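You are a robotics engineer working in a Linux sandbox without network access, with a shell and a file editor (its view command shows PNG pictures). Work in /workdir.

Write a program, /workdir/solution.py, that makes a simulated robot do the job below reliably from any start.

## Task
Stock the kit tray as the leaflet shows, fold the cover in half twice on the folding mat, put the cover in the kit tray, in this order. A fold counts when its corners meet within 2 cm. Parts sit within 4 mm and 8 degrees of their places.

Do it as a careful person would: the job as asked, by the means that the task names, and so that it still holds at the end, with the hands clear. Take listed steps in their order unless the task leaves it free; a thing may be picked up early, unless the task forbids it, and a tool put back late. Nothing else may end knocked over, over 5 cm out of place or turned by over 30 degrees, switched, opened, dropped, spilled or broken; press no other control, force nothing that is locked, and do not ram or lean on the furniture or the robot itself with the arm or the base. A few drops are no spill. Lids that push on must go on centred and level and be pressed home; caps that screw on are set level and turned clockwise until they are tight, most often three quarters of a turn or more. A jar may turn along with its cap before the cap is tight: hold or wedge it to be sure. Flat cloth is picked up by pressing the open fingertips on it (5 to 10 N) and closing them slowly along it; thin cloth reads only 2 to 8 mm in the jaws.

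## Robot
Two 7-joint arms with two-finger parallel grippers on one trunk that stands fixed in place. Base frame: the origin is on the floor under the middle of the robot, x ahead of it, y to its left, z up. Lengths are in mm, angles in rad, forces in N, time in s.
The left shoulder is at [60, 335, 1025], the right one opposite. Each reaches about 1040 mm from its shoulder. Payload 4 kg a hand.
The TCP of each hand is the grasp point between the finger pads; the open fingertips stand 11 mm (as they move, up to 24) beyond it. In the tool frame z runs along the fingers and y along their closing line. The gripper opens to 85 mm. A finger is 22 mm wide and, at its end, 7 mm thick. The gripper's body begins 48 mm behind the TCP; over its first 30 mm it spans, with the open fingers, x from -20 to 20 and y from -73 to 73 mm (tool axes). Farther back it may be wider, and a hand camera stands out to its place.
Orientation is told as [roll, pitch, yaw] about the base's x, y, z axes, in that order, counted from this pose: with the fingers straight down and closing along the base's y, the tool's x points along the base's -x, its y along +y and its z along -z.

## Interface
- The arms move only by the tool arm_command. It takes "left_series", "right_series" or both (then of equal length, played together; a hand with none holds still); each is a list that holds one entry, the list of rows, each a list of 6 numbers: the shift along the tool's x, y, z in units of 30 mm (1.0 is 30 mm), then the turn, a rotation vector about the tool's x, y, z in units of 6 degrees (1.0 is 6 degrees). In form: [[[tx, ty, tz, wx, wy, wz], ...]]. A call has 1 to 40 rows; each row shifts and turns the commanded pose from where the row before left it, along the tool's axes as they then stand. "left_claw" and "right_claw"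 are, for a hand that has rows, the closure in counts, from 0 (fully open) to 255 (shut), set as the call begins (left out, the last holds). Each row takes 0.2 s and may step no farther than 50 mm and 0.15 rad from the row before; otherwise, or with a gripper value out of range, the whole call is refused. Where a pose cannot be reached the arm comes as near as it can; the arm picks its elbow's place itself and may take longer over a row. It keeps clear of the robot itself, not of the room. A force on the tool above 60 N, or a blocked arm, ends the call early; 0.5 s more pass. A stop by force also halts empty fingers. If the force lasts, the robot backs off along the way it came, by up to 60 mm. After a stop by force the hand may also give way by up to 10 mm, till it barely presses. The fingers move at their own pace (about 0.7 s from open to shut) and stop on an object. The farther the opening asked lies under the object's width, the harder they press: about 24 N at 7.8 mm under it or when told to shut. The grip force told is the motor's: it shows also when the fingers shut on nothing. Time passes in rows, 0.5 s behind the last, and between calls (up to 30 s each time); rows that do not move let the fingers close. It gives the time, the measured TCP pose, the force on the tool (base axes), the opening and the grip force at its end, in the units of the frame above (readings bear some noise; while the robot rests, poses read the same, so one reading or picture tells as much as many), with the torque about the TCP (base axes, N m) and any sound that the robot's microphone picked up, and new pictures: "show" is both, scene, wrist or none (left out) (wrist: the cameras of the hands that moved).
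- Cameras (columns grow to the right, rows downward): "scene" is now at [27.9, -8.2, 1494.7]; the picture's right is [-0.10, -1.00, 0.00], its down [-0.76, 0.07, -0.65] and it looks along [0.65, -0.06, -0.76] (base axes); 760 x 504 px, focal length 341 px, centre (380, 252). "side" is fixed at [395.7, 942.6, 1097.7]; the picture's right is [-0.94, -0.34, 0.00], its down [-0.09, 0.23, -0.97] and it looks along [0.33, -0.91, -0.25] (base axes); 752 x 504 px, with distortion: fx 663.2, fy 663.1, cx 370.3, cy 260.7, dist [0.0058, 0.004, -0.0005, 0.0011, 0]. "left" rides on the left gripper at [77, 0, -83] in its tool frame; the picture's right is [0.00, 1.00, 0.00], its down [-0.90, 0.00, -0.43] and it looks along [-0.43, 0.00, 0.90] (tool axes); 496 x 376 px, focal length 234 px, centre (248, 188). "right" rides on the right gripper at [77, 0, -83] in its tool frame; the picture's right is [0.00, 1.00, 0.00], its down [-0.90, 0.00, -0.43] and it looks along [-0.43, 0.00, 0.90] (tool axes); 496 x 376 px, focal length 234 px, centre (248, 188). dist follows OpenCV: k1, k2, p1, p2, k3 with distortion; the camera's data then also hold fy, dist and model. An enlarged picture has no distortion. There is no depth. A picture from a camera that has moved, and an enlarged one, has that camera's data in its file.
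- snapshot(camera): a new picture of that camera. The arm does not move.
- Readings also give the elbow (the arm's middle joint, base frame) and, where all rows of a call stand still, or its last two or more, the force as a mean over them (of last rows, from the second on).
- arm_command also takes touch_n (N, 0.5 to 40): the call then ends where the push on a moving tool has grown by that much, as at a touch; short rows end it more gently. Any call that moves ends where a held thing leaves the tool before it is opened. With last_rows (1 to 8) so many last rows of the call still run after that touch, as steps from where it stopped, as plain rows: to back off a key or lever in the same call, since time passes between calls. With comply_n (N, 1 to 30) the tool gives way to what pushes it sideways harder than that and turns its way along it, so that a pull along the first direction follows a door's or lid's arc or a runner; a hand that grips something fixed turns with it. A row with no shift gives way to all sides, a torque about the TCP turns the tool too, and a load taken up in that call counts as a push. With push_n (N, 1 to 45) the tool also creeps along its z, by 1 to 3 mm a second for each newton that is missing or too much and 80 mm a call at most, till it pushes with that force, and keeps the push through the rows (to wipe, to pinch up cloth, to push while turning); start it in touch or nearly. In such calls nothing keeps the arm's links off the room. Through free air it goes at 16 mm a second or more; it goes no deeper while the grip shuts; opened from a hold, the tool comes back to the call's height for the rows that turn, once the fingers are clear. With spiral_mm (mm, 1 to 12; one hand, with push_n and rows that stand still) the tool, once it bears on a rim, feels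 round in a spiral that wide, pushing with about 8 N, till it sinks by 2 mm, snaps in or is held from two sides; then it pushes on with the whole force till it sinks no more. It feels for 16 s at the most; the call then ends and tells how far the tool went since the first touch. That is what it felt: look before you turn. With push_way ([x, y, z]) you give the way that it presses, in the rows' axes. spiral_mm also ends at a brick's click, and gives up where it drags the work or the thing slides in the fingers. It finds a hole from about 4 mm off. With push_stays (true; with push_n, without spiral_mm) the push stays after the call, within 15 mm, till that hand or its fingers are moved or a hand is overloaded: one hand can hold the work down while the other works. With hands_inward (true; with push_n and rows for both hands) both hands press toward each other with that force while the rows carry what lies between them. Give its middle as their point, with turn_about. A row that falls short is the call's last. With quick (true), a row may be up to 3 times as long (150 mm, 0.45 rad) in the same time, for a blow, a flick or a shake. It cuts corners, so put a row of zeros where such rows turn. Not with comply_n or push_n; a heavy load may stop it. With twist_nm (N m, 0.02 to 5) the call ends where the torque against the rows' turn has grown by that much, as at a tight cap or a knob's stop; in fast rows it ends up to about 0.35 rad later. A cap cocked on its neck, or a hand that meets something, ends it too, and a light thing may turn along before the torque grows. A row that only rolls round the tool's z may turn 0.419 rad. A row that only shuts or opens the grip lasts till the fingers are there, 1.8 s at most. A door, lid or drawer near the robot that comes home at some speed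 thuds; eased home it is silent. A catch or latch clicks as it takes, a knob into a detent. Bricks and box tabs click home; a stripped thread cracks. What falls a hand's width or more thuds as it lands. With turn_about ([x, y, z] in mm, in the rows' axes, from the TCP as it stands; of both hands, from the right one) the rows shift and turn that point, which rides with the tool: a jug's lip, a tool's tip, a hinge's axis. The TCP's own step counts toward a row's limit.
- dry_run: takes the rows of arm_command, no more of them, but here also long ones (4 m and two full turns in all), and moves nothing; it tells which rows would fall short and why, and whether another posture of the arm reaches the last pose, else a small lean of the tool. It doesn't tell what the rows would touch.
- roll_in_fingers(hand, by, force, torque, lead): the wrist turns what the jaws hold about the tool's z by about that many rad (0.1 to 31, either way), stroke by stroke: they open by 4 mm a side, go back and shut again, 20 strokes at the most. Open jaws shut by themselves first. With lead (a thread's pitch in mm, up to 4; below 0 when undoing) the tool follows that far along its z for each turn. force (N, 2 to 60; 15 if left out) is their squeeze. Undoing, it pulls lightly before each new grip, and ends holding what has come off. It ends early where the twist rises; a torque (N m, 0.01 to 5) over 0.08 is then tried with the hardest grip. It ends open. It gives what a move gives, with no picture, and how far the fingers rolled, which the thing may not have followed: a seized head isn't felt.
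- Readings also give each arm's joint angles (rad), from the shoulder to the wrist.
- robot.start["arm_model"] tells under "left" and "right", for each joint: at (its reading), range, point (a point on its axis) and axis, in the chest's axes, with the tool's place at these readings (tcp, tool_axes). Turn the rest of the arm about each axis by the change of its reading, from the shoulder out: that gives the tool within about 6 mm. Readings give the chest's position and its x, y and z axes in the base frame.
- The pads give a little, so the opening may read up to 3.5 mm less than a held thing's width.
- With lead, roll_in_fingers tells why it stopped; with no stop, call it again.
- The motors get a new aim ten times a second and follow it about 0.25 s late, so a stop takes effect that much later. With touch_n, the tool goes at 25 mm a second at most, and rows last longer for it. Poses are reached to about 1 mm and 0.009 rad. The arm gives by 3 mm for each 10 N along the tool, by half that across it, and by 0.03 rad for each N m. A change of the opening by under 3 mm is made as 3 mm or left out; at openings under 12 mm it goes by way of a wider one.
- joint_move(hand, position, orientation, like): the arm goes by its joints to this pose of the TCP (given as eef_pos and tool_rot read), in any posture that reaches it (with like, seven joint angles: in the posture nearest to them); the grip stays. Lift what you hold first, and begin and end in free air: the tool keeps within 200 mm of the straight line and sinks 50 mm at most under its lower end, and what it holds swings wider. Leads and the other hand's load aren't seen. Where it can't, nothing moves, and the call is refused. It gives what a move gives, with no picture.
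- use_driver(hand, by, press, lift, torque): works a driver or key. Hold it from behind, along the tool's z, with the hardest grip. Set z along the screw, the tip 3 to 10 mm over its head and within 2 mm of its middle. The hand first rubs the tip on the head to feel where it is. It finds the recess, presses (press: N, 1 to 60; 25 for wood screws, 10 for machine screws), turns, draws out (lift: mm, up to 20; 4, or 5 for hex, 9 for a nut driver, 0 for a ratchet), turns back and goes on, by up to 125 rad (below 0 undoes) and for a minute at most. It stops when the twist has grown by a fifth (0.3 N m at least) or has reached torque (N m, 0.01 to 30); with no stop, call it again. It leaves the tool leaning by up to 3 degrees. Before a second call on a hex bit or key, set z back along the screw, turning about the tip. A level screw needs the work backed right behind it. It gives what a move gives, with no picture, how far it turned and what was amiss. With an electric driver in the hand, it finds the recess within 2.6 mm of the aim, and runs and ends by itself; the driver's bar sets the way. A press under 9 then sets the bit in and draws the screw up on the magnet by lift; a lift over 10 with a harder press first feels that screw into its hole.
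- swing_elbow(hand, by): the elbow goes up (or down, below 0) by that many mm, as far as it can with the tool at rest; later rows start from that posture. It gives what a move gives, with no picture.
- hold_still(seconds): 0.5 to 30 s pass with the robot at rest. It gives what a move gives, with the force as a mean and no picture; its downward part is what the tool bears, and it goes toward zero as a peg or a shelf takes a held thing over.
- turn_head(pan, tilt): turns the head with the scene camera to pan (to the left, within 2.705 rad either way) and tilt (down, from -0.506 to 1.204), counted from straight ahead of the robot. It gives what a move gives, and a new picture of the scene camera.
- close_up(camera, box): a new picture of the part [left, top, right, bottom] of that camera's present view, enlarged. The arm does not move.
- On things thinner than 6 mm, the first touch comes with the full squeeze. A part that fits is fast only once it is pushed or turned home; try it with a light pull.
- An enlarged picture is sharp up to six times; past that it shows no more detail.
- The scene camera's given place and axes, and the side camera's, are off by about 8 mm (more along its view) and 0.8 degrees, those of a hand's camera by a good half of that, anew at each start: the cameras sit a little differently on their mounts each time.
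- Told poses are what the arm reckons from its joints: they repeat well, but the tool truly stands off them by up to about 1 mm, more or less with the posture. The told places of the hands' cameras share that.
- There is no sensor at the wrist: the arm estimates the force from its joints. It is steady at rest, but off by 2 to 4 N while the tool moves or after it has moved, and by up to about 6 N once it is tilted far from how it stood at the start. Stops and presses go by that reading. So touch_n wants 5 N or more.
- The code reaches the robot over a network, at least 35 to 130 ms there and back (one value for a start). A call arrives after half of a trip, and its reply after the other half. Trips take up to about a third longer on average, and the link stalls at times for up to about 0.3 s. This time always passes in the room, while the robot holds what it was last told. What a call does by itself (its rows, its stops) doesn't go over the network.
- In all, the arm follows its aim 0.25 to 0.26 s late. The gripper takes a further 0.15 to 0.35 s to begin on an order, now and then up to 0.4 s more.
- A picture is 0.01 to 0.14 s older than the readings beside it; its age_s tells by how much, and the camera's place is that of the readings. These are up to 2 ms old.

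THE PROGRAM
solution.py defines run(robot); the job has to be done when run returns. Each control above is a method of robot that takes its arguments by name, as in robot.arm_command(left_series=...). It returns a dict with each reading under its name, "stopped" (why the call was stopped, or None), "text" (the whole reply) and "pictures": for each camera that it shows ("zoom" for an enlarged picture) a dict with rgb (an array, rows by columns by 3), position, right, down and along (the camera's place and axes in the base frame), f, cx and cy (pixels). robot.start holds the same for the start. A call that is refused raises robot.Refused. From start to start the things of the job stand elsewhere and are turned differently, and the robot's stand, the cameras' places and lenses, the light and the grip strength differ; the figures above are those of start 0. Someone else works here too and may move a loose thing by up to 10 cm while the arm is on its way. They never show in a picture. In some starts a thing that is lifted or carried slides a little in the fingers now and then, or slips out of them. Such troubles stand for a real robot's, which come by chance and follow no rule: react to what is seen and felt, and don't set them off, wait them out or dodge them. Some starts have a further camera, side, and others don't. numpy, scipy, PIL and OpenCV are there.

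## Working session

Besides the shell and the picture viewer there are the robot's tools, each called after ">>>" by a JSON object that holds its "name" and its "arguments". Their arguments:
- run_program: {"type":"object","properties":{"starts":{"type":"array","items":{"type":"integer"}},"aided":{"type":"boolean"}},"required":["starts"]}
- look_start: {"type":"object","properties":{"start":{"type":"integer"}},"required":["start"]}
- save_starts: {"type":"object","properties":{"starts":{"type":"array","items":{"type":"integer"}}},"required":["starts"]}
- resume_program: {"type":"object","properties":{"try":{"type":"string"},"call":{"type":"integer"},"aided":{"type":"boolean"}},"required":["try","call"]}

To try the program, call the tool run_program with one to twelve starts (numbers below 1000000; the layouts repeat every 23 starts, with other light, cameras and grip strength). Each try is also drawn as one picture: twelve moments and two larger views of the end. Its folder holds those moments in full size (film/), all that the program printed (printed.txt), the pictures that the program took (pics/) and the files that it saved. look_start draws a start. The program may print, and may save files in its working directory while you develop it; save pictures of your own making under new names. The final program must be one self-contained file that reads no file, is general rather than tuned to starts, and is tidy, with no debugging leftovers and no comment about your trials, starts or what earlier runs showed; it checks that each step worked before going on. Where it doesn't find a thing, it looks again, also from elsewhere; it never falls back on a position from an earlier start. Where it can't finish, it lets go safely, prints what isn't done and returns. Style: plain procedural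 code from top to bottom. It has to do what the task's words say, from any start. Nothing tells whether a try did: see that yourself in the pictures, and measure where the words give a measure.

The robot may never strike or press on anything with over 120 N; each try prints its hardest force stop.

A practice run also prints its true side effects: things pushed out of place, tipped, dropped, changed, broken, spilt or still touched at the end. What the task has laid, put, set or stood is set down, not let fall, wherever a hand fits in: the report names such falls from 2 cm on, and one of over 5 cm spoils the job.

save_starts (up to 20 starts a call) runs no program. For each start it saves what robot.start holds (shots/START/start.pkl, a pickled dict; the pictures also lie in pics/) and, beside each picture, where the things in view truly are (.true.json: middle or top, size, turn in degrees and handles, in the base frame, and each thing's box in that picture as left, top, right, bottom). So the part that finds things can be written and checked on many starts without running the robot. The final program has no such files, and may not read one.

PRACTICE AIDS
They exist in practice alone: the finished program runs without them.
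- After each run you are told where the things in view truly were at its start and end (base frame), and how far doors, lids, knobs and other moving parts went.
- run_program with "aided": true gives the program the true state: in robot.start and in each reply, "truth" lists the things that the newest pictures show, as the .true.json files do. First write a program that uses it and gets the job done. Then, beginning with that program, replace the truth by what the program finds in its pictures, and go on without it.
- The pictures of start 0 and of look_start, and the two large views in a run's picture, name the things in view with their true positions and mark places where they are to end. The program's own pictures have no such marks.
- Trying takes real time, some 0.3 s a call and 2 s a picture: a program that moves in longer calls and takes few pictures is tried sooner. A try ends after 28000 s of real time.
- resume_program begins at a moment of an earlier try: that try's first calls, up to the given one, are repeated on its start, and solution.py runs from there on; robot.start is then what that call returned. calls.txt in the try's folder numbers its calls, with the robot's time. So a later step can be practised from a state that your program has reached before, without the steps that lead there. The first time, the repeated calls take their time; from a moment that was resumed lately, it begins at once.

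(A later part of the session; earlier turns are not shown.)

```bash
cd /workdir; cat dev/cloth.py
```

```text
def mat_top():
    return room["table"] + MAT_TOP


def is_cover(rgb):
    return (tint(rgb, 0, 2) > 0.2) & (tint(rgb, 1, 2) > 0.14) & (abs(tint(rgb, 0, 1) - 0.09) < 0.19)


def cover_outline(picture, low, high):
    """The cover's outline on the mat's level, anticlockwise with a point every 2 mm, or None."""
    grid = lattice(low, high, 1.0)
    yellow = np.uint8(is_cover(cv2.blur(plan_view(picture, grid, mat_top() + 1.5), (3, 3))))
    contours = cv2.findContours(cv2.morphologyEx(yellow, cv2.MORPH_OPEN, np.ones((3, 3))), cv2.RETR_EXTERNAL, cv2.CHAIN_APPROX_NONE)[0]
    contour = max(contours, key=cv2.contourArea, default=None)
    if contour is None or cv2.contourArea(contour) < 1500:
        return None
    points = grid[contour[:, 0, 1], contour[:, 0, 0]]
    points = sum(np.roll(points, shift, axis=0) for shift in range(-2, 3)) / 5
    points = points[::1 if cv2.contourArea(np.float32(points), oriented=True) > 0 else -1]
    run = np.r_[0, np.cumsum(np.linalg.norm(np.diff(points, axis=0), axis=1))]
    return np.column_stack([np.interp(np.arange(0, run[-1], 2.0), run, values) for values in points.T])


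def area(outline):
    return cv2.contourArea(np.float32(outline))


def cross(a, b):
    return a[..., 0] * b[..., 1] - a[..., 1] * b[..., 0]


def tips_of(outline):
    """The outline's pointed places: where they are, their two legs, and how far they are from a crisp right angle."""
    angles, tips = 0, []
    for span in (20, 10):
        back, ahead = np.roll(outline, span, axis=0) - outline, np.roll(outline, -span, axis=0) - outline
        angles = angles + np.arctan2(cross(ahead, back), (ahead * back).sum(1)) % (2 * np.pi) / 2
    for index in np.flatnonzero((angles < 2.45) & (angles == minimum_filter1d(angles, 25, mode="wrap"))):
        legs, middles, bend = [], [], 0.0
        for side in (-1, 1):
            points = outline[(index + side * np.arange(4, 26)) % len(outline)]
            way, across = np.linalg.svd(points - points.mean(0))[2]
            legs.append(way * np.sign(way @ (points[-1] - points[0])))
            middles.append(points.mean(0))
            bend += np.std(points @ across)
        apex = middles[0] + legs[0] * cross(middles[1] - middles[0], legs[1]) / (cross(legs[0], legs[1]) + 1e-9)
        blunt = norm(apex - outline[index])
        flaw = bend / 3 + max(blunt - 2, 0) / 8 + abs(np.arccos(legs[0] @ legs[1]) - np.pi / 2) / 0.5
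        tips.append(dict(place=apex if blunt < 5 else outline[index], legs=legs, flaw=min(flaw, 3),
                         outward=-unit(unit(back[index]) + unit(ahead[index]))))
    return tips


def view_cover(robot):
    """The cover's outline as the scene camera shows it, looking wider if it is not wholly on the mat."""
    for spare in (40, 250):
        low, high = room["mat"][:2] - MAT_SIZE / 2 - spare, room["mat"][:2] + MAT_SIZE / 2 + spare + 30
        picture = zoom_on(robot, "scene", room["scene"], at_level([low, high, (low[0], high[1]), (high[0], low[1])], mat_top()))
        outline = cover_outline(picture, low, high)
        if outline is not None and (spare > 40 or (outline.min(0) > low + 3).all() and (outline.max(0) < high - 4).all()):
            return outline
    raise RuntimeError("the cover was not found")


def see_cover(robot):
    move(robot, {hand: parked(hand) for hand in HANDS}, grip={hand: PINCH for hand in HANDS})
    return view_cover(robot)


def corners_of(outline):
    """Near right, far right, far left and near left corner of the four straight sides that fit the outline best."""
    centre, _, degrees = cv2.minAreaRect(np.float32(outline))
    local = base_to_local(np.r_[centre, wrap(np.radians(degrees), np.pi / 2)], outline)
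    ends, lines = [np.argmax(local @ way) for way in ((-1, -1), (1, -1), (1, 1), (-1, 1))], []
    for first, last in zip(ends, np.roll(ends, -1)):
        points = outline[(first + np.int32(np.linspace(0.12, 0.88, 40) * ((last - first) % len(outline)))) % len(outline)]
        lines.append(cv2.fitLine(np.float32(points), cv2.DIST_L1, 0, 0.01, 0.01).reshape(2, 2))
    return np.array([point + way * cross(other - point, along) / (cross(way, along) + 1e-9)
                     for (way, point), (along, other) in zip(lines, np.roll(lines, 1, axis=0))], float)


def sides_of(corners):
    """Lengths of the right, far, left and near side."""
    return np.linalg.norm(np.roll(corners, -1, axis=0) - corners, axis=1)


def raggedness(outline, corners):
    """How far the outline strays from the four-sided figure at most."""
    strays = [abs(cv2.pointPolygonTest(np.float32(corners), point.tolist(), True)) for point in outline[::2]]
    return max(max(strays), np.linalg.norm(corners[:, None] - outline, axis=-1).min(1).max() * 0.7)


def pinch_pose(hand, spot, closing):
    """The pose that stands both open fingertips on the mat around the spot, or None."""
    pose = reaching(hand, at_level(spot, mat_top() + 80), yaw_for(hand, closing), heading(closing + np.pi / 2), most=0.8, tip=tip_length(PINCH))
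    if pose is None:
        return None
    return shifted(pose, *unit(pose[4:]) * min(30 * norm(pose[4:]), 6), 11 * np.sin(norm(pose[4:])) - 80)


def plan_pinch(hand, place, outward, closing=None):
    """The best way to pinch a tip or an edge, with the jaws closing as nearly as may be along the given bearing."""
    plan = dict(place=place, outward=outward, cost=np.inf, pose=None)
    closing = bearing(outward) if closing is None else closing
    for change in sorted(0.2 * np.arange(-8, 9), key=abs):
        way, off = closing + change, wrap(closing + change - bearing(outward))
        if abs(off) > 1.25 or abs(change) > plan["cost"]:
            continue
        spot = place - 9 * heading(way) + 14 * np.clip(off / 0.7, -1, 1) * heading(way + np.pi / 2)
        pose = pinch_pose(hand, spot, way)
        if pose is not None and abs(change) + 1.5 * norm(pose[4:]) < plan["cost"]:
            plan.update(cost=abs(change) + 1.5 * norm(pose[4:]), pose=pose)
    if outside(room["mat"], MAT_SIZE, place) > 0 and place[0] < room["mat"][0] - MAT_SIZE[0] / 2:
        plan["cost"] += 3
    return plan


def arms_gap(plans):
    """How far the nearer hand stays to its own side of the other arm, seen from above."""
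    wrists = {hand: plan["pose"][:3] - WRIST_TO_TCP * axes(plan["pose"])[:, 2] for hand, plan in plans.items()}
    near, far = sorted(HANDS, key=lambda hand: wrists[hand][0])
    return cross(unit((wrists[far] - SHOULDER[far])[:2]), wrists[near] - SHOULDER[far]) * (1 if near == "left" else -1)


def cover_patch(picture, grid):
    """Which points of the grid show the largest piece of the cover, leaving out its dim reflections."""
    view = plan_view(picture, grid, mat_top() + 2)
    yellow = is_cover(view)
    if yellow.any():
        yellow &= view[..., 1] > 0.45 * np.percentile(view[yellow, 1], 75)
    count, labels, stats, _ = cv2.connectedComponentsWithStats(cv2.morphologyEx(np.uint8(yellow), cv2.MORPH_OPEN, np.ones((3, 3))))
    return labels == 1 + np.argmax(stats[1:, 4]) if count > 1 else labels > 0


def edge_near(picture, place, outward):
    """The cover's outermost point near the place, or None if the cover does not end there."""
    grid = lattice(place - 42, place + 42.5, 1.0)
    points = grid[cover_patch(picture, grid) & (np.linalg.norm(grid - place, axis=-1) < 42)] - place
    if len(points) < 50:
        return None
    best = points[np.argmax(points @ outward - 0.3 * abs(cross(points, outward)))]
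    return place + best if norm(best) < 36 else None


def grips_cloth(hand):
    return 0.7 < opening(hand) < 20


def pressing(hand, force):
    return dict(push_n=float(force + np.clip(now[hand + "_force"][2], -2, 4)), push_way=(measured(hand)[1].T @ -UP).tolist())


def press_and_close(robot, hand, force=8):
    press = pressing(hand, force)
    stay(robot, [hand], 7, **press)
    stay(robot, [hand], 4, grip={hand: 0}, **press)
    return opening(hand) > 1.2


def pinch_once(robot, hand, plan, attempt):
    found = edge_near(snap(robot, hand), plan["place"], plan["outward"])
    LOG('edge', hand, plan["place"], found)
    if found is None:
        return None
    pose = shifted(plan["pose"], *(found - plan["place"] - 7 * attempt * plan["outward"]))
    if not move(robot, {hand: [shifted(pose, z=30), shifted(pose, z=6)]}):
        return None
    return press_and_close(robot, hand, 8 + attempt)


def pinch(robot, plans):
    """Look at each spot from close by, press the open fingertips on it and close them. True if each hand holds."""
    if any(plan["pose"] is None for plan in plans.values()):
        return False
    if not move(robot, {hand: shifted(plan["pose"], z=90) for hand, plan in plans.items()}, rest=2,
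                grip={hand: PINCH for hand in plans}):
        return False
    for hand, plan in plans.items():
        for attempt in range(3):
            holds = pinch_once(robot, hand, plan, attempt)
            if holds:
                break
            if holds is None or attempt == 2:
                return False
            move(robot, {hand: shifted(here(hand), z=6)}, rest=2, grip={hand: PINCH})
            move(robot, {hand: shifted(plan["pose"], z=90)}, rest=2)
    return True


def held_at(hand, place, height, yaw):
    """The pose that holds the pinched cloth this high over the mat."""
    return reaching(hand, at_level(place, mat_top() + height), yaw, tip=tip_length(0))


def pinch_point(hand):
    place, tool = measured(hand)
    return place + tip_length(0) * tool[:, 2]


def carry_cloth(robot, routes, **options):
    """Move the pinches along (x, y, height, yaw) routes; True if that worked and the cloth is still held."""
    goals = {hand: [held_at(hand, point[:2], *point[2:]) for point in route] for hand, route in routes.items()}
    if any(pose is None for poses in goals.values() for pose in poses):
        LOG('no reach', routes)
        return False
    return move(robot, goals, **options) and all(grips_cloth(hand) for hand in routes)


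def lay_down(robot, places, stroke, height):
    """Lower the pinches to their places, let go, and stroke the ends that were held flat."""
    def skimming(hand, place):
        pose = held_at(hand, place, 15, here(hand)[3])
        return shifted(pose, z=mat_top() + height - hand_points(pose, 24)[:, 2].min())

    if not (move(robot, {hand: skimming(hand, place) for hand, place in places.items()}, step=10) and all(map(grips_cloth, places))):
        return False
    LOG('laid', [pinch_point(hand) for hand in places])
    stay(robot, places, 3, grip={hand: 24 for hand in places})
    move(robot, {hand: skimming(hand, place + stroke) for hand, place in places.items()}, step=10)
    move(robot, {hand: held_at(hand, place + stroke, 90, here(hand)[3]) for hand, place in places.items()})
    return True


def give_up_hold(robot):
    """Bring down whatever the hands still hold of the cover, over the mat, and let go."""
    holding = list(filter(grips_cloth, HANDS))
    for hand in sorted(HANDS, key=lambda name: (name in holding, name == "left")):
        point, yaw = pinch_point(hand), here(hand)[3]
        if holding and hand == holding[0] and (point[2] > mat_top() + 80 or outside(room["mat"], MAT_SIZE, point) > 40):
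            x, y = room["mat"][:2] - vec(50, 30)
            carry_cloth(robot, {hand: [(*point[:2], 350, yaw), (x, y - 60, 480, yaw), (x, y - 60, 400, yaw), (x, y + 60, 30, yaw)]})
        stay(robot, [hand], 3, grip={hand: PINCH})
        carry_cloth(robot, {hand: [(*pinch_point(hand)[:2], max(120, pinch_point(hand)[2] - mat_top()), yaw)]})
        move(robot, {hand: parked(hand)})


def trail_out(robot, outline):
    """Hang the cover from the left hand and trail it over the mat; its last tip is a corner, which the right hand takes."""
    middle = outline.mean(0)
    tips = tips_of(outline) + [dict(place=point, outward=unit(point - middle), flaw=4) for point in outline[::40]]
    plans = [plan_pinch("left", tip["place"], tip["outward"]) for tip in tips]
    costs = [plan["cost"] + tip["flaw"] + 1.5 * max(tip["outward"] @ unit(middle), 0) * (tip["flaw"] > 1) for plan, tip in zip(plans, tips)]
    if not pinch(robot, {"left": plans[np.argmin(costs + 1.5 * CHANCE.random(len(costs)))]}):
        return False
    x, y = room["mat"][0] - 60, min(room["mat"][1] - 220, 10)
    if not carry_cloth(robot, {"left": [(*pinch_point("left")[:2], 150, here("left")[3]), (x, y + 40, 560, np.pi)]}, rest=4):
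        return False
    route = [(x, y + dy, height, np.pi) for dy, height in ((-10, 520), (130, 400), (340, 200), (500, 70))]
    if not carry_cloth(robot, {"left": route}, step=35):
        return False
    outline, held = view_cover(robot), pinch_point("left")[:2]
    end = outline[np.argmax(np.linalg.norm(outline - held, axis=1))]
    tips = [tip for tip in tips_of(outline) if norm(tip["place"] - held) > norm(end - held) - 20]
    tip = min(tips, key=lambda tip: tip["flaw"], default=dict(place=end, outward=unit(end - held)))
    return pinch(robot, {"right": plan_pinch("right", tip["place"], tip["outward"])})


def edge_doubt(first, second, last):
    """How unlike the two ends of a long edge these tips look, given the two places that were held last."""
    line, span = second["place"] - first["place"], norm(last[0] - last[1]) if last else 0
    known = [any(norm(tip["place"] - point) < 60 for point in last) for tip in (first, second)]
    flaws = [tip["flaw"] + min(3 * min(norm(leg - way) for leg in tip["legs"]), 2)
             for tip, way in ((first, unit(line)), (second, -unit(line)))]
    fit = (abs(norm(line) - COVER_SIZE + 6) / 20 + (3.2 if span < 340 and last else 1.8, 0)).min()
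    if span > 465 and any(known):
        fit, flaws = np.clip((span / 2 + 30 - abs(line[1])) / 12, 0, 5), [first["flaw"], second["flaw"]]
    if all(known) or line[1] > 100 or not 300 < norm(line) < 470:
        return np.inf
    return fit + sum(min(flaw, 1.5) if was else flaw for flaw, was in zip(flaws, known))


def take_edge(robot, outline, last):
    """Pinch the two tips that look most like the ends of one edge, but not the two that were held last."""
    tips, best = tips_of(outline), (8.5, None)
    options = [(edge_doubt(first, second, last), first, second) for first in tips for second in tips]
    for cost, first, second in sorted(options, key=lambda option: option[0])[:6]:
        plans, across = {}, bearing(second["place"] - first["place"]) + np.pi / 2
        for hand, tip in zip(HANDS, (first, second)):
            off = np.clip(wrap(across - bearing(tip["outward"]), np.pi), -0.9, 0.9)
            plans[hand] = plan_pinch(hand, tip["place"], tip["outward"], bearing(tip["outward"]) + off)
            cost += plans[hand]["cost"] / 2
        if cost < best[0] and arms_gap(plans) > 165:
            best = cost, plans
    LOG('tips', [(np.int32(t["place"]).tolist(), round(float(t["flaw"]), 1)) for t in tips], 'best', round(best[0], 1), [p["place"] for p in (best[1] or {}).values()])
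    return best[1] is not None and pinch(robot, best[1])


def lay_out(robot, square):
    """Draw the cover taut between the hands and drag it up over the table's near edge onto the mat.

    Held by a short side, it is laid askew, so that a long side can be taken next.
    """
    points = {hand: pinch_point(hand)[:2] for hand in HANDS}
    line = points["left"] - points["right"]
    yaws = {hand: here(hand)[3] + wrap(np.pi / 2 - bearing(line)) for hand in HANDS}
    yaws = {hand: yaw + square * wrap(np.pi / 2 - yaw, np.pi) for hand, yaw in yaws.items()}
    yaws = {hand: home_yaw(hand) + np.clip(yaw - home_yaw(hand), -2.2, 2.2) for hand, yaw in yaws.items()}
    lane = vec(room["edge"] + 19, min(room["mat"][1] - 30, 215), 0)

    def abreast(width, *points):
        return {hand: [(*local_to_base(lane, (x, side * width / 2)), height, yaws[hand] + lane[2]) for x, height in points]
                for hand, side in zip(HANDS, (1, -1))}

    routes = {hand: [(*points[hand] - side * 10 * unit(line), 110, here(hand)[3])] + route
              for (hand, route), side in zip(abreast(max(norm(line) - 25, 200), (60, 420)).items(), (1, -1))}
    if not carry_cloth(robot, routes, rest=2):
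        return None
    carry_cloth(robot, abreast(535, (60, 420)), step=3, touch_n=5)
    width = norm(pinch_point("left") - pinch_point("right")) - P.get('ease', 12)
    LOG('width', width)
    if not all(map(grips_cloth, HANDS)):
        return None
    front, far = -110, 338
    if 280 < width < 340:
        lane, front, far = vec(room["edge"] + 72, min(room["mat"][1] + 140, 290), -0.35), -205, 401
    elif width > 430:
        lane[1] += 25
    places = {hand: vec(*route[0][:2]) for hand, route in abreast(width, (far, 0)).items()}
    carry_cloth(robot, abreast(width, (front, 420), (front, 110), (far - 130, 60), (far - 25, 28)), step=35)
    return list(places.values()) if all(map(grips_cloth, HANDS)) and lay_down(robot, places, 36 * heading(lane[2]), 5) else None


def lies_flat(outline):
    corners = corners_of(outline)
    excess = sides_of(corners).reshape(2, 2) - COVER_SIZE
    LOG('quad', corners.astype(int).tolist(), excess.ravel(), 'ragged %.1f' % raggedness(outline, corners))
    return (raggedness(outline, corners) < 20 and -18 < excess.min() and excess.max() < 28
            and corners[:, 0].min() > room["edge"] and abs(bearing(corners[1] - corners[0])) < 0.2)


def spread_cover(robot):
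    """Open the cover until it lies flat on the mat, with a long side toward the robot; gives its corners."""
    last, streak = None, 0
    for attempt in range(9):
        TAG('spread', attempt)
        outline = see_cover(robot)
        if lies_flat(outline):
            return corners_of(outline)
        if area(outline) > 0.35 * COVER_SIZE.prod() and streak < 5 and take_edge(robot, outline, last or []):
            last, streak = lay_out(robot, True), streak + 1
        elif not any(map(grips_cloth, HANDS)) and trail_out(robot, outline):
            last, streak = lay_out(robot, False), 0
        else:
            last = None
        if last is None:
            give_up_hold(robot)
    raise RuntimeError("the cover could not be spread out")
```

```bash
cd /workdir; cat dev/fold.py dev/exp7.py dev/exp9.py dev/mkr.py
```

```text
def lip_pose(x, y, z, jaws):
    """The right hand pointing at the table's edge, with the end of its lower pad at this height over the table."""
    pose = vec(x, y, room["table"] + z, -np.pi / 2, CLAMP_LEAN, 0)
    pose[:3] += jaws / 2 * vec(np.cos(CLAMP_LEAN), 0, np.sin(CLAMP_LEAN)) - tip_length(jaws) * axes(pose)[:, 2]
    return pose


def come_to_edge(robot, x, y):
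    route = [lip_pose(x - 20, max(y - 150, -30), 120, CLAMP), lip_pose(x - 10, y, 20, CLAMP), lip_pose(x, y, -26, CLAMP)]
    return move(robot, {"right": route}, grip={"right": CLAMP}, rest=1)


def feel_edge(robot):
    """Find the table's near edge by touch."""
    near, y = room["mat"][0] - MAT_SIZE[0] / 2, max(room["mat"][1] - 100, 90)
    if not come_to_edge(robot, near - 60, y) or move(robot, {"right": lip_pose(near + 10, y, -26, CLAMP)}, step=4, touch_n=5):
        raise RuntimeError("the table's edge was not found")
    room["edge"] = here("right")[0] - lip_pose(0, y, -26, CLAMP)[0]
    LOG('C edge', room["edge"])
    move(robot, {"right": [lip_pose(near - 70, y, -26, CLAMP), lip_pose(near - 80, y - 50, 120, CLAMP), parked("right")]})


def ends_along(picture, place, way, reach):
    """Where the cover begins and ends on the line through the place, counted along its bearing."""
    grid = lattice((-reach, -8), (reach + 0.1, 8.1), 0.5)
    run = grid[is_cover(plan_view(picture, local_to_base(np.r_[place, way], grid), mat_top() + 2)).mean(1) > 0.5, 0, 0]
    LOG('C along', place, round(way, 2), run[[0, -1]] if len(run) else None)
    return run[[0, -1]] if len(run) else vec(0, 0)


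def middle_along(picture, place, way, length):
    first, last = ends_along(picture, place, way, length / 2 + 45)
    return (first + last) / 2 if abs(last - first - length) < 25 else None


def pinch_flat(robot, hand, pose):
    """Pinch up the top layer with both fingertips on the cloth."""
    for force in (8, 10):
        if not move(robot, {hand: [shifted(pose, z=30), shifted(pose, z=8)]}, grip={hand: PINCH}):
            return False
        if press_and_close(robot, hand, force):
            return True
        move(robot, {hand: shifted(here(hand), z=6)}, rest=2, grip={hand: PINCH})
    return False


def first_fold(robot, corners):
    """Lift the cover by the middles of its sides, so that it hangs in halves, and draw it up over the table's edge."""
    depth = COVER_SIZE[0]
    across, ahead = unit(corners[2:].mean(0) - corners[:2].mean(0)), bearing(corners[1:3].mean(0) - corners[[0, 3]].mean(0))
    spots = {"left": corners[2:].mean(0) - 22 * across, "right": corners[:2].mean(0) + 22 * across}
    poses = {hand: pinch_pose(hand, spot, ahead) for hand, spot in spots.items()}
    if any(pose is None for pose in poses.values()):
        return False
    move(robot, {hand: shifted(pose, z=depth / 2 - 15) for hand, pose in poses.items()}, rest=2, grip={hand: PINCH for hand in HANDS})
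    for hand, side in zip(HANDS, (1, -1)):
        off = middle_along(snap(robot, hand), spots[hand] - 14 * side * across, ahead, depth)
        if off is None:
            return False
        poses[hand][:2] += off * heading(ahead)
    if not all(pinch_flat(robot, hand, pose) for hand, pose in poses.items()):
        return False
    points, yaws = {hand: pinch_point(hand)[:2] for hand in HANDS}, {hand: here(hand)[3] for hand in HANDS}
    width, high, end = norm(points["left"] - points["right"]), depth / 2 + 35, depth / 2 - 31

    def abreast(*route):
        return {hand: [(room["edge"] + x, room["mat"][1] + side * width / 2, height, yaws[hand] - ahead) for x, height in route]
                for hand, side in zip(HANDS, (1, -1))}

    if not (carry_cloth(robot, {hand: [(*points[hand], height, yaws[hand]) for height in (100, high)] for hand in HANDS}, step=20)
            and carry_cloth(robot, abreast((-51, high), (-51, 110)), step=25)
            and carry_cloth(robot, abreast((39, 60), (end - 21, 24), (end, 12)), step=20)):
        return False
    stay(robot, HANDS, 3, grip={hand: 30 for hand in HANDS})
    carry_cloth(robot, abreast((end, 100)))
    return True


def clamp_overhang(robot, y):
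    """Take both layers where they stand out over the table's edge: one finger under them, one over them."""
    x = room["edge"] - 2
    if not (come_to_edge(robot, x - 30, y)
            and move(robot, {"right": [lip_pose(x + dx, y, z, CLAMP) for dx, z in ((0, -26), (0, 9), (5, 11))]}, step=8)):
        return False
    for jaws in (40, 26, 13, 0):
        move(robot, {"right": lip_pose(x + 5, y, 11, jaws)}, grip={"right": jaws}, rest=1)
    stay(robot, ["right"], 1)
    return opening("right") > 1.6


def second_fold(robot, corners):
    """Lift the strip by the middles of its long sides, draw it up over the table's edge and steer its fold toward the tray."""
    length, along = COVER_SIZE[1], bearing(corners[2:].mean(0) - corners[:2].mean(0))
    near, far = vec(room["edge"] + 15, corners[[0, 3], 1].mean()), corners[1:3].mean(0) - vec(26, 0)
    if not move(robot, {"left": shifted(pinch_pose("left", far, along), z=length / 2 - 20)}, rest=2, grip={"left": PINCH}):
        return False
    picture = snap(robot, "left")
    offs = [middle_along(picture, place, along, length) for place in (near, far)]
    crease = ends_along(picture, far, 0, 60)[1]
    if None in offs or abs(crease - 26) > 20:
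        return False
    far += (crease - P['inset'], offs[1] + P['left'])
    if not (clamp_overhang(robot, near[1] + offs[0] + P['right']) and pinch_flat(robot, "left", pinch_pose("left", far, along))):
        return False
    C(robot, 'gripped')
    left, right, yaw = pinch_point("left"), pinch_point("right"), here("left")[3]
    (x, y, _), half, quarter = (left + right) / 2, (left - right)[0] / 2 - P['slack'], np.pi / 2
    LOG('C', left, right)

    def carry(*route, step=15):
        goals = {"left": [], "right": []}
        for x, y, height, way, roll in route:
            goals["left"].append(held_at("left", vec(x, y) + half * heading(way), height, yaw + way))
            pose = np.r_[vec(x, y) - half * heading(way), mat_top() + height + P['up'], way - quarter - roll, 1.25 * heading(way)]
            goals["right"].append(shifted(pose, *-tip_length(0) * axes(pose)[:, 2]))
        return all(pose is not None for pose in goals["left"]) and move(robot, goals, step=step) and all(map(grips_cloth, HANDS))

    edge, lane, high, roll = room["edge"], min(room["mat"][1] + 90, 290), length / 2 + 14, P['roll']
    goal = local_to_base(room["tray"], (BAY - 20, 0))[0] - 11
    bend = [(goal - 110 + 110 * np.sin(way), lane - 110 + 110 * np.cos(way), 14, quarter - way, roll) for way in np.linspace(0, quarter, 7)]
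    if not (carry((x, y, 20, 0, 0), (x + 30, y, 120, 0, 0), (x + 40, y, high, 0, 0), step=20)
            and carry((x + 20, lane, high, quarter / 3, 0), (x - 30, lane, high, quarter * 2 / 3, 0), (edge - 52, lane, high, quarter, 0),
                      (edge - 52, lane, 70, quarter, 0), step=25) and C(robot, 'front')
            and carry((edge + 23, lane, 35, quarter, roll / 2), (edge + 83, lane, 16, quarter, roll), bend[0]) and C(robot, 'on')
            and carry(*bend[1:]) and C(robot, 'turned')
            and carry((goal, room["mat"][1] - 205, 14, 0, roll))):
        return False
    C(robot, 'laid')
    stay(robot, HANDS, 3, grip={"left": 30, "right": 14})
    poses = {hand: here(hand) for hand in HANDS}
    move(robot, {"left": [shifted(poses["left"], z=25), shifted(poses["left"], z=100)],
                 "right": [shifted(poses["right"], x=-30, z=10), shifted(poses["right"], x=-60, z=100)]}, step=12)
    return True


def gather_fold(robot, corners):
    """Pin the packet with one fingertip and push the middle of its fold up against it with the other."""
    outward, bite = unit(corners[:2].mean(0) - corners[2:].mean(0)), P['bite']
    along, fold = bearing(outward) + np.pi / 2, vec(corners[:, 0].mean(), corners[:2, 1].mean())
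    pose = pinch_pose("right", fold - (bite / 2 - 6) * outward - 8 * heading(along), bearing(outward))
    if pose is None or not move(robot, {"right": shifted(pose, z=90)}, rest=2, grip={"right": bite}):
        return False
    picture = snap(robot, "right")
    offs = [ends_along(picture, fold + side * heading(along), bearing(outward), 40)[1] for side in (30, 55)]
    far_side = ends_along(picture, fold - 90 * outward, along, 130)[1]
    if max(np.abs(offs)) > P.get('tol', 14) or abs(far_side - COVER_SIZE[0] / 4) > P.get('tol', 14) + 2:
        return False
    pin = shifted(pose, *outward * (offs[0] - bite / 2))

    def astride(jaws, back):
        tilt = P['stack'] / (max(jaws, 14) + 7)
        return shifted(pin, *outward * (jaws / 2 + 24 * tilt - back)) - np.r_[0, 0, 0, 0, tilt * outward]

    last = astride(bite, 0)
    if not move(robot, {"right": [shifted(last, z=30), shifted(last, z=9)]}):
        return False
    press = pressing("right", P['force'])
    for jaws in bite * vec(0.75, 0.5, 0.25, 0):
        if now["right_force"][2] < press["push_n"] - 3:
            stay(robot, ["right"], 7, **press)
        pose = astride(jaws, P['back'])
        note(robot.arm_command(right_series=[rows_along(last, [pose, pose])], right_claw=counts(jaws), **press))
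        last = pose
    stay(robot, ["right"], 2, **press)
    return opening("right") > 2


def stow_cover(robot, corners):
    """Take the folded cover by the middle of its fold and draw it, held low, over the rim into the tray's large bay."""
    if not gather_fold(robot, corners):
        return False
    C(robot, 'gathered', 'right')
    rim, start = TRAY_SIZE[1] / 2, here("right")
    route = [(*local_to_base(room["tray"], (BAY - 4, y)), height, room["tray"][2] - np.pi)
             for y, height in ((rim + 50, 42), (rim - 30, 42), (rim - 110, 25), (-62, 16), (-82, 14))]
    if not move(robot, {"right": [shifted(start, z=12), shifted(start, y=-50, z=12)]}, step=8):
        return False
    C(robot, 'low', 't')
    if not carry_cloth(robot, {"right": route}, step=15):
        return False
    C(robot, 'in', 't')
    stay(robot, ["right"], 3, grip={"right": 26})
    rise(robot, 150)
    return True


def is_rectangle(outline, size):
    corners = corners_of(outline)
    excess = sides_of(corners).reshape(2, 2) - size
    LOG('C quad', corners.astype(int).tolist(), excess.ravel(), 'ragged %.1f' % raggedness(outline, corners))
    return raggedness(outline, corners) < 35 and np.abs(excess).max() < 30


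def fold_cover(robot):
    """Spread the cover and fold it twice; gives the packet's corners, or None."""
    corners = spread_cover(robot)
    C(robot, 'flat')
    TAG('fold 1')
    if not first_fold(robot, corners):
        return None
    outline = see_cover(robot); C(robot, 'strip')
    if not is_rectangle(outline, COVER_SIZE / (2, 1)):
        return None
    TAG('fold 2'); MARK()
    if not second_fold(robot, corners_of(outline)):
        return None
    outline = see_cover(robot); C(robot, 'packet')
    return corners_of(outline) if is_rectangle(outline, COVER_SIZE / 2) else None


def run(robot):
    robot = Spy(robot); begin(robot)
    k = int(abs(now['left_eef_pos'][1] * 10 + now['right_eef_pos'][2] * 10))
    P.update(right=-4, left=0.5, bite=(55, 59)[k % 2])
    try:
        survey(robot)
        LOG('ROOM', {k: v for k, v in room.items() if k not in ('arm_model', 'scene')})
        LOG('C MODE', P)
        stock_tray(robot)
        TAG('edge')
        move(robot, {hand: parked(hand) for hand in HANDS})
        feel_edge(robot)
        room["scene"] = developed("scene", face_head(robot, room["mat"][:2] - vec(0, 100)))
        LOG('ROOM', {k: v for k, v in room.items() if k not in ('arm_model', 'scene')})
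        for attempt in range(2):
            packet = fold_cover(robot)
            if packet is not None:
                break
            print('fold failed'); give_up_hold(robot)
        else:
            return
        TAG('stow')
        if not stow_cover(robot, packet):
            print('stow failed'); stay(robot, ['right'], 3, grip={'right': 30}); rise(robot, 150)
        move(robot, {'right': over_tray(-120, 0, 300, -np.pi, 0.3)}, rest=2, grip={'right': 85})
        C(robot, 'end', 'right')
    except RuntimeError as e:
        print('not done', e)


def run(robot):
    robot = Spy(robot); begin(robot)
    k = int(abs(now['left_eef_pos'][1] * 10 + now['right_eef_pos'][2] * 10))
    V = [(58, 3.5, 0, 9), (44, 3.5, 0, 9), (58, 3.5, 7, 9), (52, 2.5, 0, 16)]
    try:
        survey(robot)
        move(robot, {hand: parked(hand) for hand in HANDS})
        room['edge'] = 489.0
        room["scene"] = developed("scene", face_head(robot, room["mat"][:2] - vec(0, 100)))
        LOG('ROOM', {k: v for k, v in room.items() if k not in ('arm_model', 'scene')})
        packet = fold_cover(robot)
        if packet is None:
            print('fold failed'); give_up_hold(robot); return
        P['tol'] = 30
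        for n in range(3):
            P['bite'], P['stack'], P['back'], P['force'] = v = V[(k + n) % 4]
            TAG('stow', v); DELTA(str(v))
            if not gather_fold(robot, packet):
                print('gather failed'); return
            C(robot, 'gathered', 'right'); DELTA('gathered')
            start = here('right')
            move(robot, {"right": [shifted(start, z=12), shifted(start, y=-30, z=14), shifted(start, y=-50, z=40), shifted(start, y=-60, z=40), shifted(start, y=-85, z=12)]}, step=10)
            C(robot, 'low', 'right'); DELTA('dragged')
            stay(robot, ["right"], 3, grip={"right": 26}); rise(robot, 150)
            packet = corners_of(see_cover(robot))
        DELTA('end')
    except RuntimeError as e:
        print('not done', e)
# usage: mkr.py RUN expfile  -> solution.py for resume_program, with the room of that run
import sys,pickle,re,subprocess,numpy as np
run,exp=sys.argv[1:3]
line=[l for l in open('/workdir/runs/%s/log.txt'%run) if l.startswith('ROOM')][-1][5:]
am=pickle.load(open('/workdir/shots/0/start.pkl','rb'))['arm_model']
def plain(v):
    if isinstance(v,dict): return {k:plain(x) for k,x in v.items()}
    return np.asarray(v).tolist()
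src=''.join(open('/workdir/dev/'+f).read() for f in 'head.py motion.py dbg.py vision.py survey.py stock.py cloth.py fold.py'.split())
src+='''

def resumed(robot):
    array = np.array
    robot = Spy(robot); note(robot.start)
    room.update(%s); room['arm_model'] = %r
    LOG('ROOM', {k: v for k, v in room.items() if k not in ('arm_model', 'scene')})
    stay(robot, HANDS, 1)
    room['scene'] = snap(robot, 'scene')
    return robot
'''%(line.strip(),plain(am))
src+=open('/workdir/dev/'+exp).read()
open('/workdir/solution.py','w').write(src); compile(src,'s','exec')
```

```bash
cd /workdir; cat dev/vision.py dev/survey.py
```

```text
def camera_axes(picture):
    return np.column_stack([picture["right"], picture["down"], picture["along"]])


def corrected(picture, error):
    frame = camera_axes(picture)
    right, down, along = (frame @ turn(error[3:] / 1000)).T
    return dict(picture, position=picture["position"] + frame @ error[:3], right=right, down=down, along=along)


def developed(camera, picture):
    """The picture with its camera's mounting error and colour cast taken out."""
    rgb = np.asarray(picture["rgb"], np.float32) * np.float32(room["gain"][camera])
    return dict(corrected(picture, room["error"][camera]), rgb=rgb)


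def snap(robot, camera):
    return developed(camera, robot.snapshot(camera=camera)["pictures"][camera])


def zoom_on(robot, camera, picture, points):
    pixels = project(picture, points).reshape(-1, 2)
    size = np.array(picture["rgb"].shape[1::-1])
    low, high = np.clip(pixels.min(0), 0, size - 40), np.clip(pixels.max(0), 40, size)
    box = [int(value) for value in (*low, *np.maximum(high, low + 40))]
    return developed(camera, robot.close_up(camera=camera, box=box)["pictures"]["zoom"])


def project(picture, points):
    local = (np.asarray(points, float) - picture["position"]) @ camera_axes(picture)
    return local[..., :2] / np.maximum(local[..., 2:], 1.0) * picture["f"] + [picture["cx"], picture["cy"]]


def sight_line(picture, pixels):
    local = (np.asarray(pixels, float) - [picture["cx"], picture["cy"]]) / picture["f"]
    return local @ camera_axes(picture)[:, :2].T + picture["along"]


def on_level(picture, pixels, z):
    line = sight_line(picture, pixels)
    return picture["position"] + line * (z - picture["position"][2]) / line[..., 2:]


def at_level(points, z):
    points = np.asarray(points, float)[..., :2]
    return np.concatenate([points, np.full(points.shape[:-1] + (1,), float(z))], -1)


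def colours_at(picture, points):
    pixels = (project(picture, points) - 0.5).astype(np.float32)
    return cv2.remap(picture["rgb"], pixels[..., 0], pixels[..., 1], cv2.INTER_LINEAR)


def lattice(low, high, cell):
    return np.stack(np.meshgrid(*[np.arange(a, b, cell) for a, b in zip(low, high)], indexing="ij"), -1)


def plan_view(picture, grid, z):
    return colours_at(picture, at_level(grid, z))


def peak(scores):
    return np.unravel_index(np.argmax(scores), scores.shape)


def tint(rgb, first, second):
    return (rgb[..., first] - rgb[..., second]) / (rgb[..., first] + rgb[..., second] + 10)


def is_table(rgb):
    return (tint(rgb, 1, 0) > 0.1) & (tint(rgb, 2, 0) > 0.04) & (rgb[..., 1] > 25)


def is_pale(rgb):
    return (tint(rgb, 1, 0) < 0.08) & (tint(rgb, 0, 2) < 0.2) & (rgb[..., 1] > 55)


def is_webbing(rgb):
    return (tint(rgb, 1, 0) > 0.08) & (tint(rgb, 1, 2) > 0.035)


def is_red(rgb):
    return (tint(rgb, 0, 1) > 0.25) & (tint(rgb, 1, 2) < 0.17)


def local_to_base(frame, points):
    points = np.asarray(points, float)
    return frame[:2] + points[..., :1] * heading(frame[2]) + points[..., 1:2] * heading(frame[2] + np.pi / 2)


def base_to_local(frame, points):
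    return (np.asarray(points, float)[..., :2] - frame[:2]) @ np.column_stack(
        [heading(frame[2]), heading(frame[2] + np.pi / 2)])


def outside(frame, size, points):
    return (np.abs(base_to_local(frame, points)) - size / 2).max(-1)


def table_level(pictures):
    """Roughly the table's height: just under the level at which the pictures agree best on what stands on it."""
    def agreement(z):
        views = np.array([plan_view(picture, lattice(*WORKSPACE, 8.0), z) for picture in pictures])
        table, other = is_table(views).sum(0), (is_pale(views) | (tint(views, 0, 2) > 0.3)).sum(0)
        return (table * (table - 1)).sum() / ((table * (table - 1 + other)).sum() + 1)

    return max(np.arange(600.0, 900.0, 8.0), key=agreement) - 8


def find_rectangle(pictures, size, z, beside=None):
    """Frame of the pale rectangle of this size that stands out from the table, or None."""
    grid, offsets = lattice(*WORKSPACE, 6.0), lattice((-360, -360), (361, 361), 6.0)
    views = np.array([plan_view(picture, grid, z) for picture in pictures])
    pale, table = is_pale(views).sum(0), is_table(views).sum(0)
    bare = cv2.findNonZero(cv2.erode(np.uint8(table > pale), np.ones((3, 3))))
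    if bare is None:
        return None
    top = cv2.dilate(cv2.fillConvexPoly(np.zeros(table.shape, np.uint8), cv2.convexHull(bare), 1), np.ones((7, 7)))
    evidence = np.float32(top * (pale - table) / np.maximum(pale + table, 1))
    if beside is not None:
        evidence[outside(beside, MAT_SIZE, grid) < 10] = 0
    best = 0.3, None
    for yaw in np.arange(-0.36, 0.37, 0.06):
        beyond = outside(vec(0, 0, yaw), size, offsets)
        inner, outer = (cv2.filter2D(evidence, -1, np.float32(band / band.sum()), borderType=cv2.BORDER_CONSTANT)
                        for band in (abs(beyond + 24) < 20, abs(beyond - 13) < 11))
        score = np.maximum(inner, 0) * (0.5 - outer / 2)
        if score.max() > best[0]:
            best = score.max(), np.r_[grid[peak(score)], yaw]
    return best[1]


def rim_points(picture, frame, size, z, span, raised):
    """Rows of [column, row, axis, side] where a pale rectangle's edge shows against the table."""
    found = []
    for axis, side in ((0, 1), (0, -1), (1, 1), (1, -1)):
        if raised and side * base_to_local(frame, picture["position"])[axis] > size[axis] / 2:
            continue
        along, across = np.arange(22 - size[1 - axis] / 2, size[1 - axis] / 2 - 21, 6.0), np.arange(-span, span, 0.25)
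        local = np.zeros((len(along), len(across), 2))
        local[..., axis], local[..., 1 - axis] = side * (size[axis] / 2 + across), along[:, None]
        points = at_level(local_to_base(frame, local), z)
        for line, row in zip(points, cv2.blur(colours_at(picture, points), (5, 1))):
            table = is_table(row)
            change = np.flatnonzero(~table[:-1] & table[1:])
            if len(change) != 1 or not 14 <= change[0] < len(row) - 16:
                continue
            line, row = line[change[0] - 14:change[0] + 16], row[change[0] - 14:change[0] + 16]
            top = np.argmax(row[:15, 0]) if raised else 0
            bright, dark = row[top, 0] if raised else row[:5, 0].mean(), row[-5:, 0].mean()
            if is_pale(row[top]) and is_table(row[-1]) and bright > 1.4 * dark:
                index = top + np.clip((row[top:, 0] - dark) / (bright - dark) * 2 - 0.5, 0, 1).sum() - 0.5
                found.append(np.r_[project(picture, line[0] + index * (line[1] - line[0])), axis, side])
    return np.reshape(found, (-1, 4))


def rim_misses(picture, marks, frame, size, z):
    local = base_to_local(frame, on_level(picture, marks[:, :2], z))
    axis = marks[:, 2].astype(int)
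    return marks[:, 3] * local[np.arange(len(marks)), axis] - size[axis] / 2


def fit_rim(pictures, frame, size, z, raised):
    """The rectangle's frame refined from its edges, or None if they do not show where they should."""
    for span in (20, 9):
        marks = [rim_points(picture, frame, size, z, span, raised) for picture in pictures]
        if min(sum((found[:, 2] == axis).sum() for found in marks) for axis in (0, 1)) < 6:
            return None
        fit = least_squares(lambda state: np.concatenate([rim_misses(picture, found, state, size, z)
                                                          for picture, found in zip(pictures, marks)]),
                            frame, loss="soft_l1", f_scale=0.5, x_scale=[1, 1, 0.005])
        frame = fit.x
    return frame if np.median(np.abs(fit.fun)) < 1 else None


def ring_mean(image, cell, inner, outer):
    reach = int(outer / cell) * cell
    radius = np.linalg.norm(lattice((-reach, -reach), (reach + 0.1, reach + 0.1), cell), axis=-1)
    ring = np.float32((radius >= inner) & (radius <= outer))
    return cv2.filter2D(np.float32(image), -1, ring / ring.sum())


def round_scores(picture, kind, grid, z):
    """How well the top of a spool, coil or reel fits at each point of a grid with 2 mm cells."""
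    view, radius = plan_view(picture, grid, z), PARTS[kind][0] / 2
    face = is_webbing(view) if kind == "coil" else is_pale(view)
    dark = 1 - ring_mean(view[..., 1], 2, 0, 4) / (ring_mean(view[..., 1], 2, 9, 14) + 1)
    alone = 1 - 0.7 * ring_mean(face, 2, radius + 2, radius + 6)
    return np.clip(dark / 0.6, 0, 1) * ring_mean(face, 2, 9, radius - 2) ** 2 * alone


def hole_in(picture, guess, span=4.0, plane=np.eye(3)):
    """Centre and half axes of the hole near the guess, as they appear in the plane's x and y, or None."""
    def light(points):
        return colours_at(picture, guess + points @ plane[:, :2].T)[..., 1]

    grid = lattice((-span - 9, -span - 9), (span + 9.1, span + 9.1), 0.5)
    shade = np.log(light(grid) + 8)
    step = (ring_mean(shade, 0.5, 6.5, 8.5) - ring_mean(shade, 0.5, 3.5, 5.5)) * (np.abs(grid).max(-1) <= span)
    centre, ways, radii = grid[peak(step)], heading(np.arange(48) * np.pi / 24).T, np.arange(3.0, 9.0, 0.04)
    terms = np.column_stack([np.ones(48), ways, ways[:, 0] ** 2 - ways[:, 1] ** 2])
    for _ in range(2):
        slope = np.diff(cv2.GaussianBlur(light(centre + ways[:, None] * radii[:, None]), (41, 1), 7), axis=1)
        edge = radii[np.argmax(slope, axis=1)]
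        fit = least_squares(lambda shape: terms @ shape - edge, vec(HOLE, 0, 0, 0), loss="soft_l1", f_scale=0.08)
        centre = centre + fit.x[1:3]
    if step.max() < 0.15 or np.percentile(np.abs(fit.fun), 60) > 0.6:
        return None
    return guess + plane[:, :2] @ centre, fit.x[0] + fit.x[3], fit.x[0] - fit.x[3]


def red_outline(picture):
    red = cv2.morphologyEx(np.uint8(is_red(cv2.blur(picture["rgb"], (2, 2)))), cv2.MORPH_OPEN, np.ones((3, 3), np.uint8))
    count, labels, stats, _ = cv2.connectedComponentsWithStats(cv2.dilate(red, np.ones((5, 5), np.uint8)))
    if count < 2 or stats[1:, 4].max() < 200:
        return None
    rows, columns = np.nonzero((labels == 1 + np.argmax(stats[1:, 4])) & (red > 0))
    return cv2.convexHull(np.int32(np.column_stack([columns, rows])))[:, 0] * 1.0


def box_misses(picture, outline, top, frame):
    """How far, in mm, a box with this top centre and these axes overlaps the outline in 24 directions."""
    width, height, _ = PARTS["box"]
    corners = top + (lattice((0, 0, 0), (2, 2, 2), 1).reshape(-1, 3) - [0.5, 0.5, 1]) * [width, BOX_LENGTH, height] @ frame.T
    ways = heading(np.arange(24) * np.pi / 12)
    depth = (top - picture["position"]) @ picture["along"]
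    return ((project(picture, corners) @ ways).max(0) - (outline @ ways).max(0) - 1.3) * depth / picture["f"] - 0.4


def find_box(pictures, z):
    """Frame of the standing tack box (yaw across its width) whose top is on this level, or None."""
    fits = []
    for picture in pictures:
        outline = red_outline(picture)
        for yaw in np.arange(0 if outline is None else 3) * np.pi / 3:
            fits.append(least_squares(lambda state: box_misses(picture, outline, at_level(state, z), turn(UP * state[2])),
                                      np.r_[on_level(picture, outline.mean(0), z - 20)[:2], yaw],
                                      loss="soft_l1", x_scale=[1, 1, 0.03], max_nfev=25))
    best = min(fits, key=lambda fit: fit.cost, default=None)
    return best.x if best is not None and np.percentile(np.abs(best.fun), 80) < 2.5 else None


def find_parts(pictures):
    """The parts that stand outside the tray, each as (kind, frame)."""
    grid, parts = lattice((380, -950), (1050, 500), 2.0), []
    loose = (outside(room["tray"], TRAY_SIZE, grid) > 8) & (grid[..., 0] < room["tray"][0] + 130)
    scores = {kind: loose * sum(cv2.dilate(round_scores(picture, kind, grid, room["table"] + PARTS[kind][1]), np.ones((3, 3)))
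                                for picture in pictures) for kind in ("spool", "coil", "reel")}
    while len(parts) < 5:
        wanted = [kind for kind in scores if sum(k == kind for k, _ in parts) < sum(step[0] == kind for step in KIT)]
        kind = max(wanted, key=lambda name: scores[name].max())
        if scores[kind].max() < 1.25:
            break
        place = grid[peak(cv2.GaussianBlur(scores[kind], (0, 0), 1))]
        parts.append((kind, np.r_[place, 0]))
        for score in scores.values():
            score[np.linalg.norm(grid - place, axis=-1) < 36] = 0
    box = find_box(pictures, room["table"] + PARTS["box"][1])
    return parts + [("box", box)] * int(box is not None and outside(room["tray"], TRAY_SIZE, box) > 8)


def calibrate(shots, spans, parts=()):
    """Fit the cameras' mounting errors, the mat, the tray and the table's height to edges and holes."""
    holes = [(PARTS[kind][1], frame[:2]) for kind, frame in parts if kind != "box"]
    state = np.concatenate([room["error"][camera] for camera in CAMERAS]
                           + [room["mat"], room["tray"], [room["table"]]] + [place for _, place in holes])
    spread = np.r_[[3] * 3, [5] * 3, [3] * 3, [5] * 3, [5, 5, 10], [9] * 3]

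    def view(state, camera, picture):
        return corrected(picture, state[6 * CAMERAS.index(camera):][:6] - room["error"][camera])

    def rims(state):
        return (state[18:21], MAT_SIZE, state[24] + MAT_TOP), (state[21:24], TRAY_SIZE, state[24] + TRAY_RIM)

    def hole_top(state, index):
        return np.r_[state[25 + 2 * index:27 + 2 * index], state[24] + holes[index][0]]

    def misses(state):
        found = [0.3 * state[:18] / spread, 0.003 * (state - first)[18:]]
        for (camera, picture), edges, spots in zip(shots, marks, sightings):
            picture = view(state, camera, picture)
            found += [0.3 * rim_misses(picture, edge, *rim) for edge, rim in zip(edges, rims(state))]
            found += [project(picture, hole_top(state, index)) - pixel for index, pixel in spots]
        return np.concatenate(found)

    first, shots = state, [(camera, developed(camera, picture)) for camera, picture in shots]
    for span in spans:
        marks, sightings = [], []
        for camera, picture in shots:
            picture = view(state, camera, picture)
            marks.append([rim_points(picture, *rim, span, raised) for raised, rim in enumerate(rims(state))])
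            spots = [(index, hole_in(picture, hole_top(state, index))) for index in range(len(holes))]
            sightings.append([(index, project(picture, hole[0])) for index, hole in spots
                              if hole is not None and abs(hole[1] - HOLE) + abs(hole[2] - HOLE) < 1.5])
        scale = np.r_[spread, [3, 3, 0.01] * 2, [3] * (len(state) - 24)]
        state = least_squares(misses, state, loss="soft_l1", f_scale=span / 30, x_scale=scale, max_nfev=15).x
    room.update(error=dict(zip(CAMERAS, state[:18].reshape(3, 6))), mat=state[18:21], tray=state[21:24], table=state[24])
    return np.median(np.abs(misses(state)))


def balance_colours(shots):
    grid = lattice(*WORKSPACE, 6.0)
    grey = (outside(room["mat"], MAT_SIZE, grid) < -15) | (outside(room["tray"], TRAY_SIZE, grid) < -30)
    for camera in CAMERAS:
        rgb = np.concatenate([plan_view(developed(camera, picture), grid, room["table"])[grey]
                              for name, picture in shots if name == camera])
        rgb = rgb[is_pale(rgb) & (rgb.max(1) < 245)]
        if len(rgb) > 200:
            room["gain"][camera] = room["gain"][camera] * np.median(rgb[:, 1:2] / rgb, axis=0)


def right_edge(pictures):
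    """The y at which the table ends on the right; a wall may stand anywhere beyond it."""
    grid = lattice((room["tray"][0] - 260, -1100), (room["tray"][0] + 40, room["tray"][1]), 3.0)
    table = is_table(np.array([plan_view(picture, grid, room["table"]) for picture in pictures])).any(0)
    ends = [grid[0, np.argmax(np.convolve(row, np.ones(4), "same") > 3), 1] for row in table if row.sum() > 8]
    return float(np.median(ends)) if ends else room["wall"]


def over_tray(x, y, z, yaw, lean=0.0):
    """A pose of the right hand given in the tray's frame, leaning towards its camera's side."""
    yaw += room["tray"][2]
    return np.r_[local_to_base(room["tray"], (x, y)), room["table"] + z, yaw, -lean * heading(yaw)]


def parked(hand):
    return vec(430, 600 if hand == "left" else -300, room["table"] + 260, home_yaw(hand), 0, 0)


def face_head(robot, place):
    pan = bearing(place[:2] - vec(30, 0))
    return note(robot.turn_head(pan=pan, tilt=0.83))["pictures"]["scene"]


def find_mat_and_tray(shots):
    pictures = [developed(camera, picture) for camera, picture in shots]
    table = table_level(pictures)
    mat = find_rectangle(pictures, MAT_SIZE, table)
    tray = None if mat is None else find_rectangle(pictures, TRAY_SIZE, table + 15, mat)
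    if tray is not None:
        room.update(mat=mat, tray=tray, table=table)
    return tray is not None


def survey(robot):
    """Look at the table from several sides, calibrate the cameras on it and list the loose parts."""
    shots = [(camera, robot.start["pictures"][camera]) for camera in CAMERAS]
    sides = [0, 500, -500]
    while not find_mat_and_tray(shots):
        if not sides:
            raise RuntimeError("the folding mat and the kit tray were not found")
        shots.append(("scene", face_head(robot, vec(720, sides.pop(0)))))
    room["wall"] = room["tray"][1] - 300
    room["scene"] = face_head(robot, room["mat"][:2] - vec(0, 120))
    mat, table, shots = room["mat"], room["table"], []
    lefts = [reaching("left", vec(mat[0] + x, mat[1] + y, table + z), yaw, least=lean) for x, y, z, yaw, lean in
             ((-70, 150, 280, 1.6, 0), (-130, 120, 290, 3.1, 0.35), (-150, 200, 170, 3.1, 0.2), (-70, 0, 280, 4.6, 0))]
    rights = [over_tray(*pose) for pose in ((-200, 110, 300, -1.57), (-265, -150, 300, -3.14, 0.3), (-200, 0, 170, -3.14, 0.25),
                                            (-200, -50, 290, -4.6), (-265, 150, 300, -3.14, 0.3))]
    for left, right in zip(lefts + [None], rights):
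        move(robot, {"left": parked("left") if left is None else left, "right": right}, rest=2, grip={"left": 85, "right": 85})
        shots += [(hand, robot.snapshot(camera=hand)["pictures"][hand]) for hand in ("right", "left")[:1 + (left is not None)]]
    shots.append(("scene", robot.snapshot(camera="scene")["pictures"]["scene"]))
    find_mat_and_tray(shots)
    balance_colours(shots)
    calibrate(shots, (36, 24, 14))
    views = [developed(camera, picture) for camera, picture in shots if camera == "right"]
    if calibrate(shots, (9, 9), find_parts(views)) > 0.6:
        raise RuntimeError("the cameras could not be calibrated on the mat and the tray")
    views = [developed(camera, picture) for camera, picture in shots if camera == "right"]
    room.update(wall=right_edge(views), parts=find_parts(views))


def look_again(robot, height=300):
    """Find the tray and the loose parts anew, from four places above them."""
    views = []
    for x, y in ((-275, -150), (-275, 0), (-275, 170), (-130, 0)):
        pose = over_tray(x, y, height, -np.pi, 0.3)
        pose[1] = max(pose[1], room["wall"] + 150)
        move(robot, {"right": pose}, rest=2, grip={"right": 85})
        views.append(snap(robot, "right"))
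    level = room["table"] + TRAY_RIM
    for tray in (room["tray"], find_rectangle(views, TRAY_SIZE, level, room["mat"])):
        tray = None if tray is None else fit_rim(views, tray, TRAY_SIZE, level, True)
        if tray is not None:
            room["tray"] = tray
            break
    room["parts"] = find_parts(views)
    return views
```

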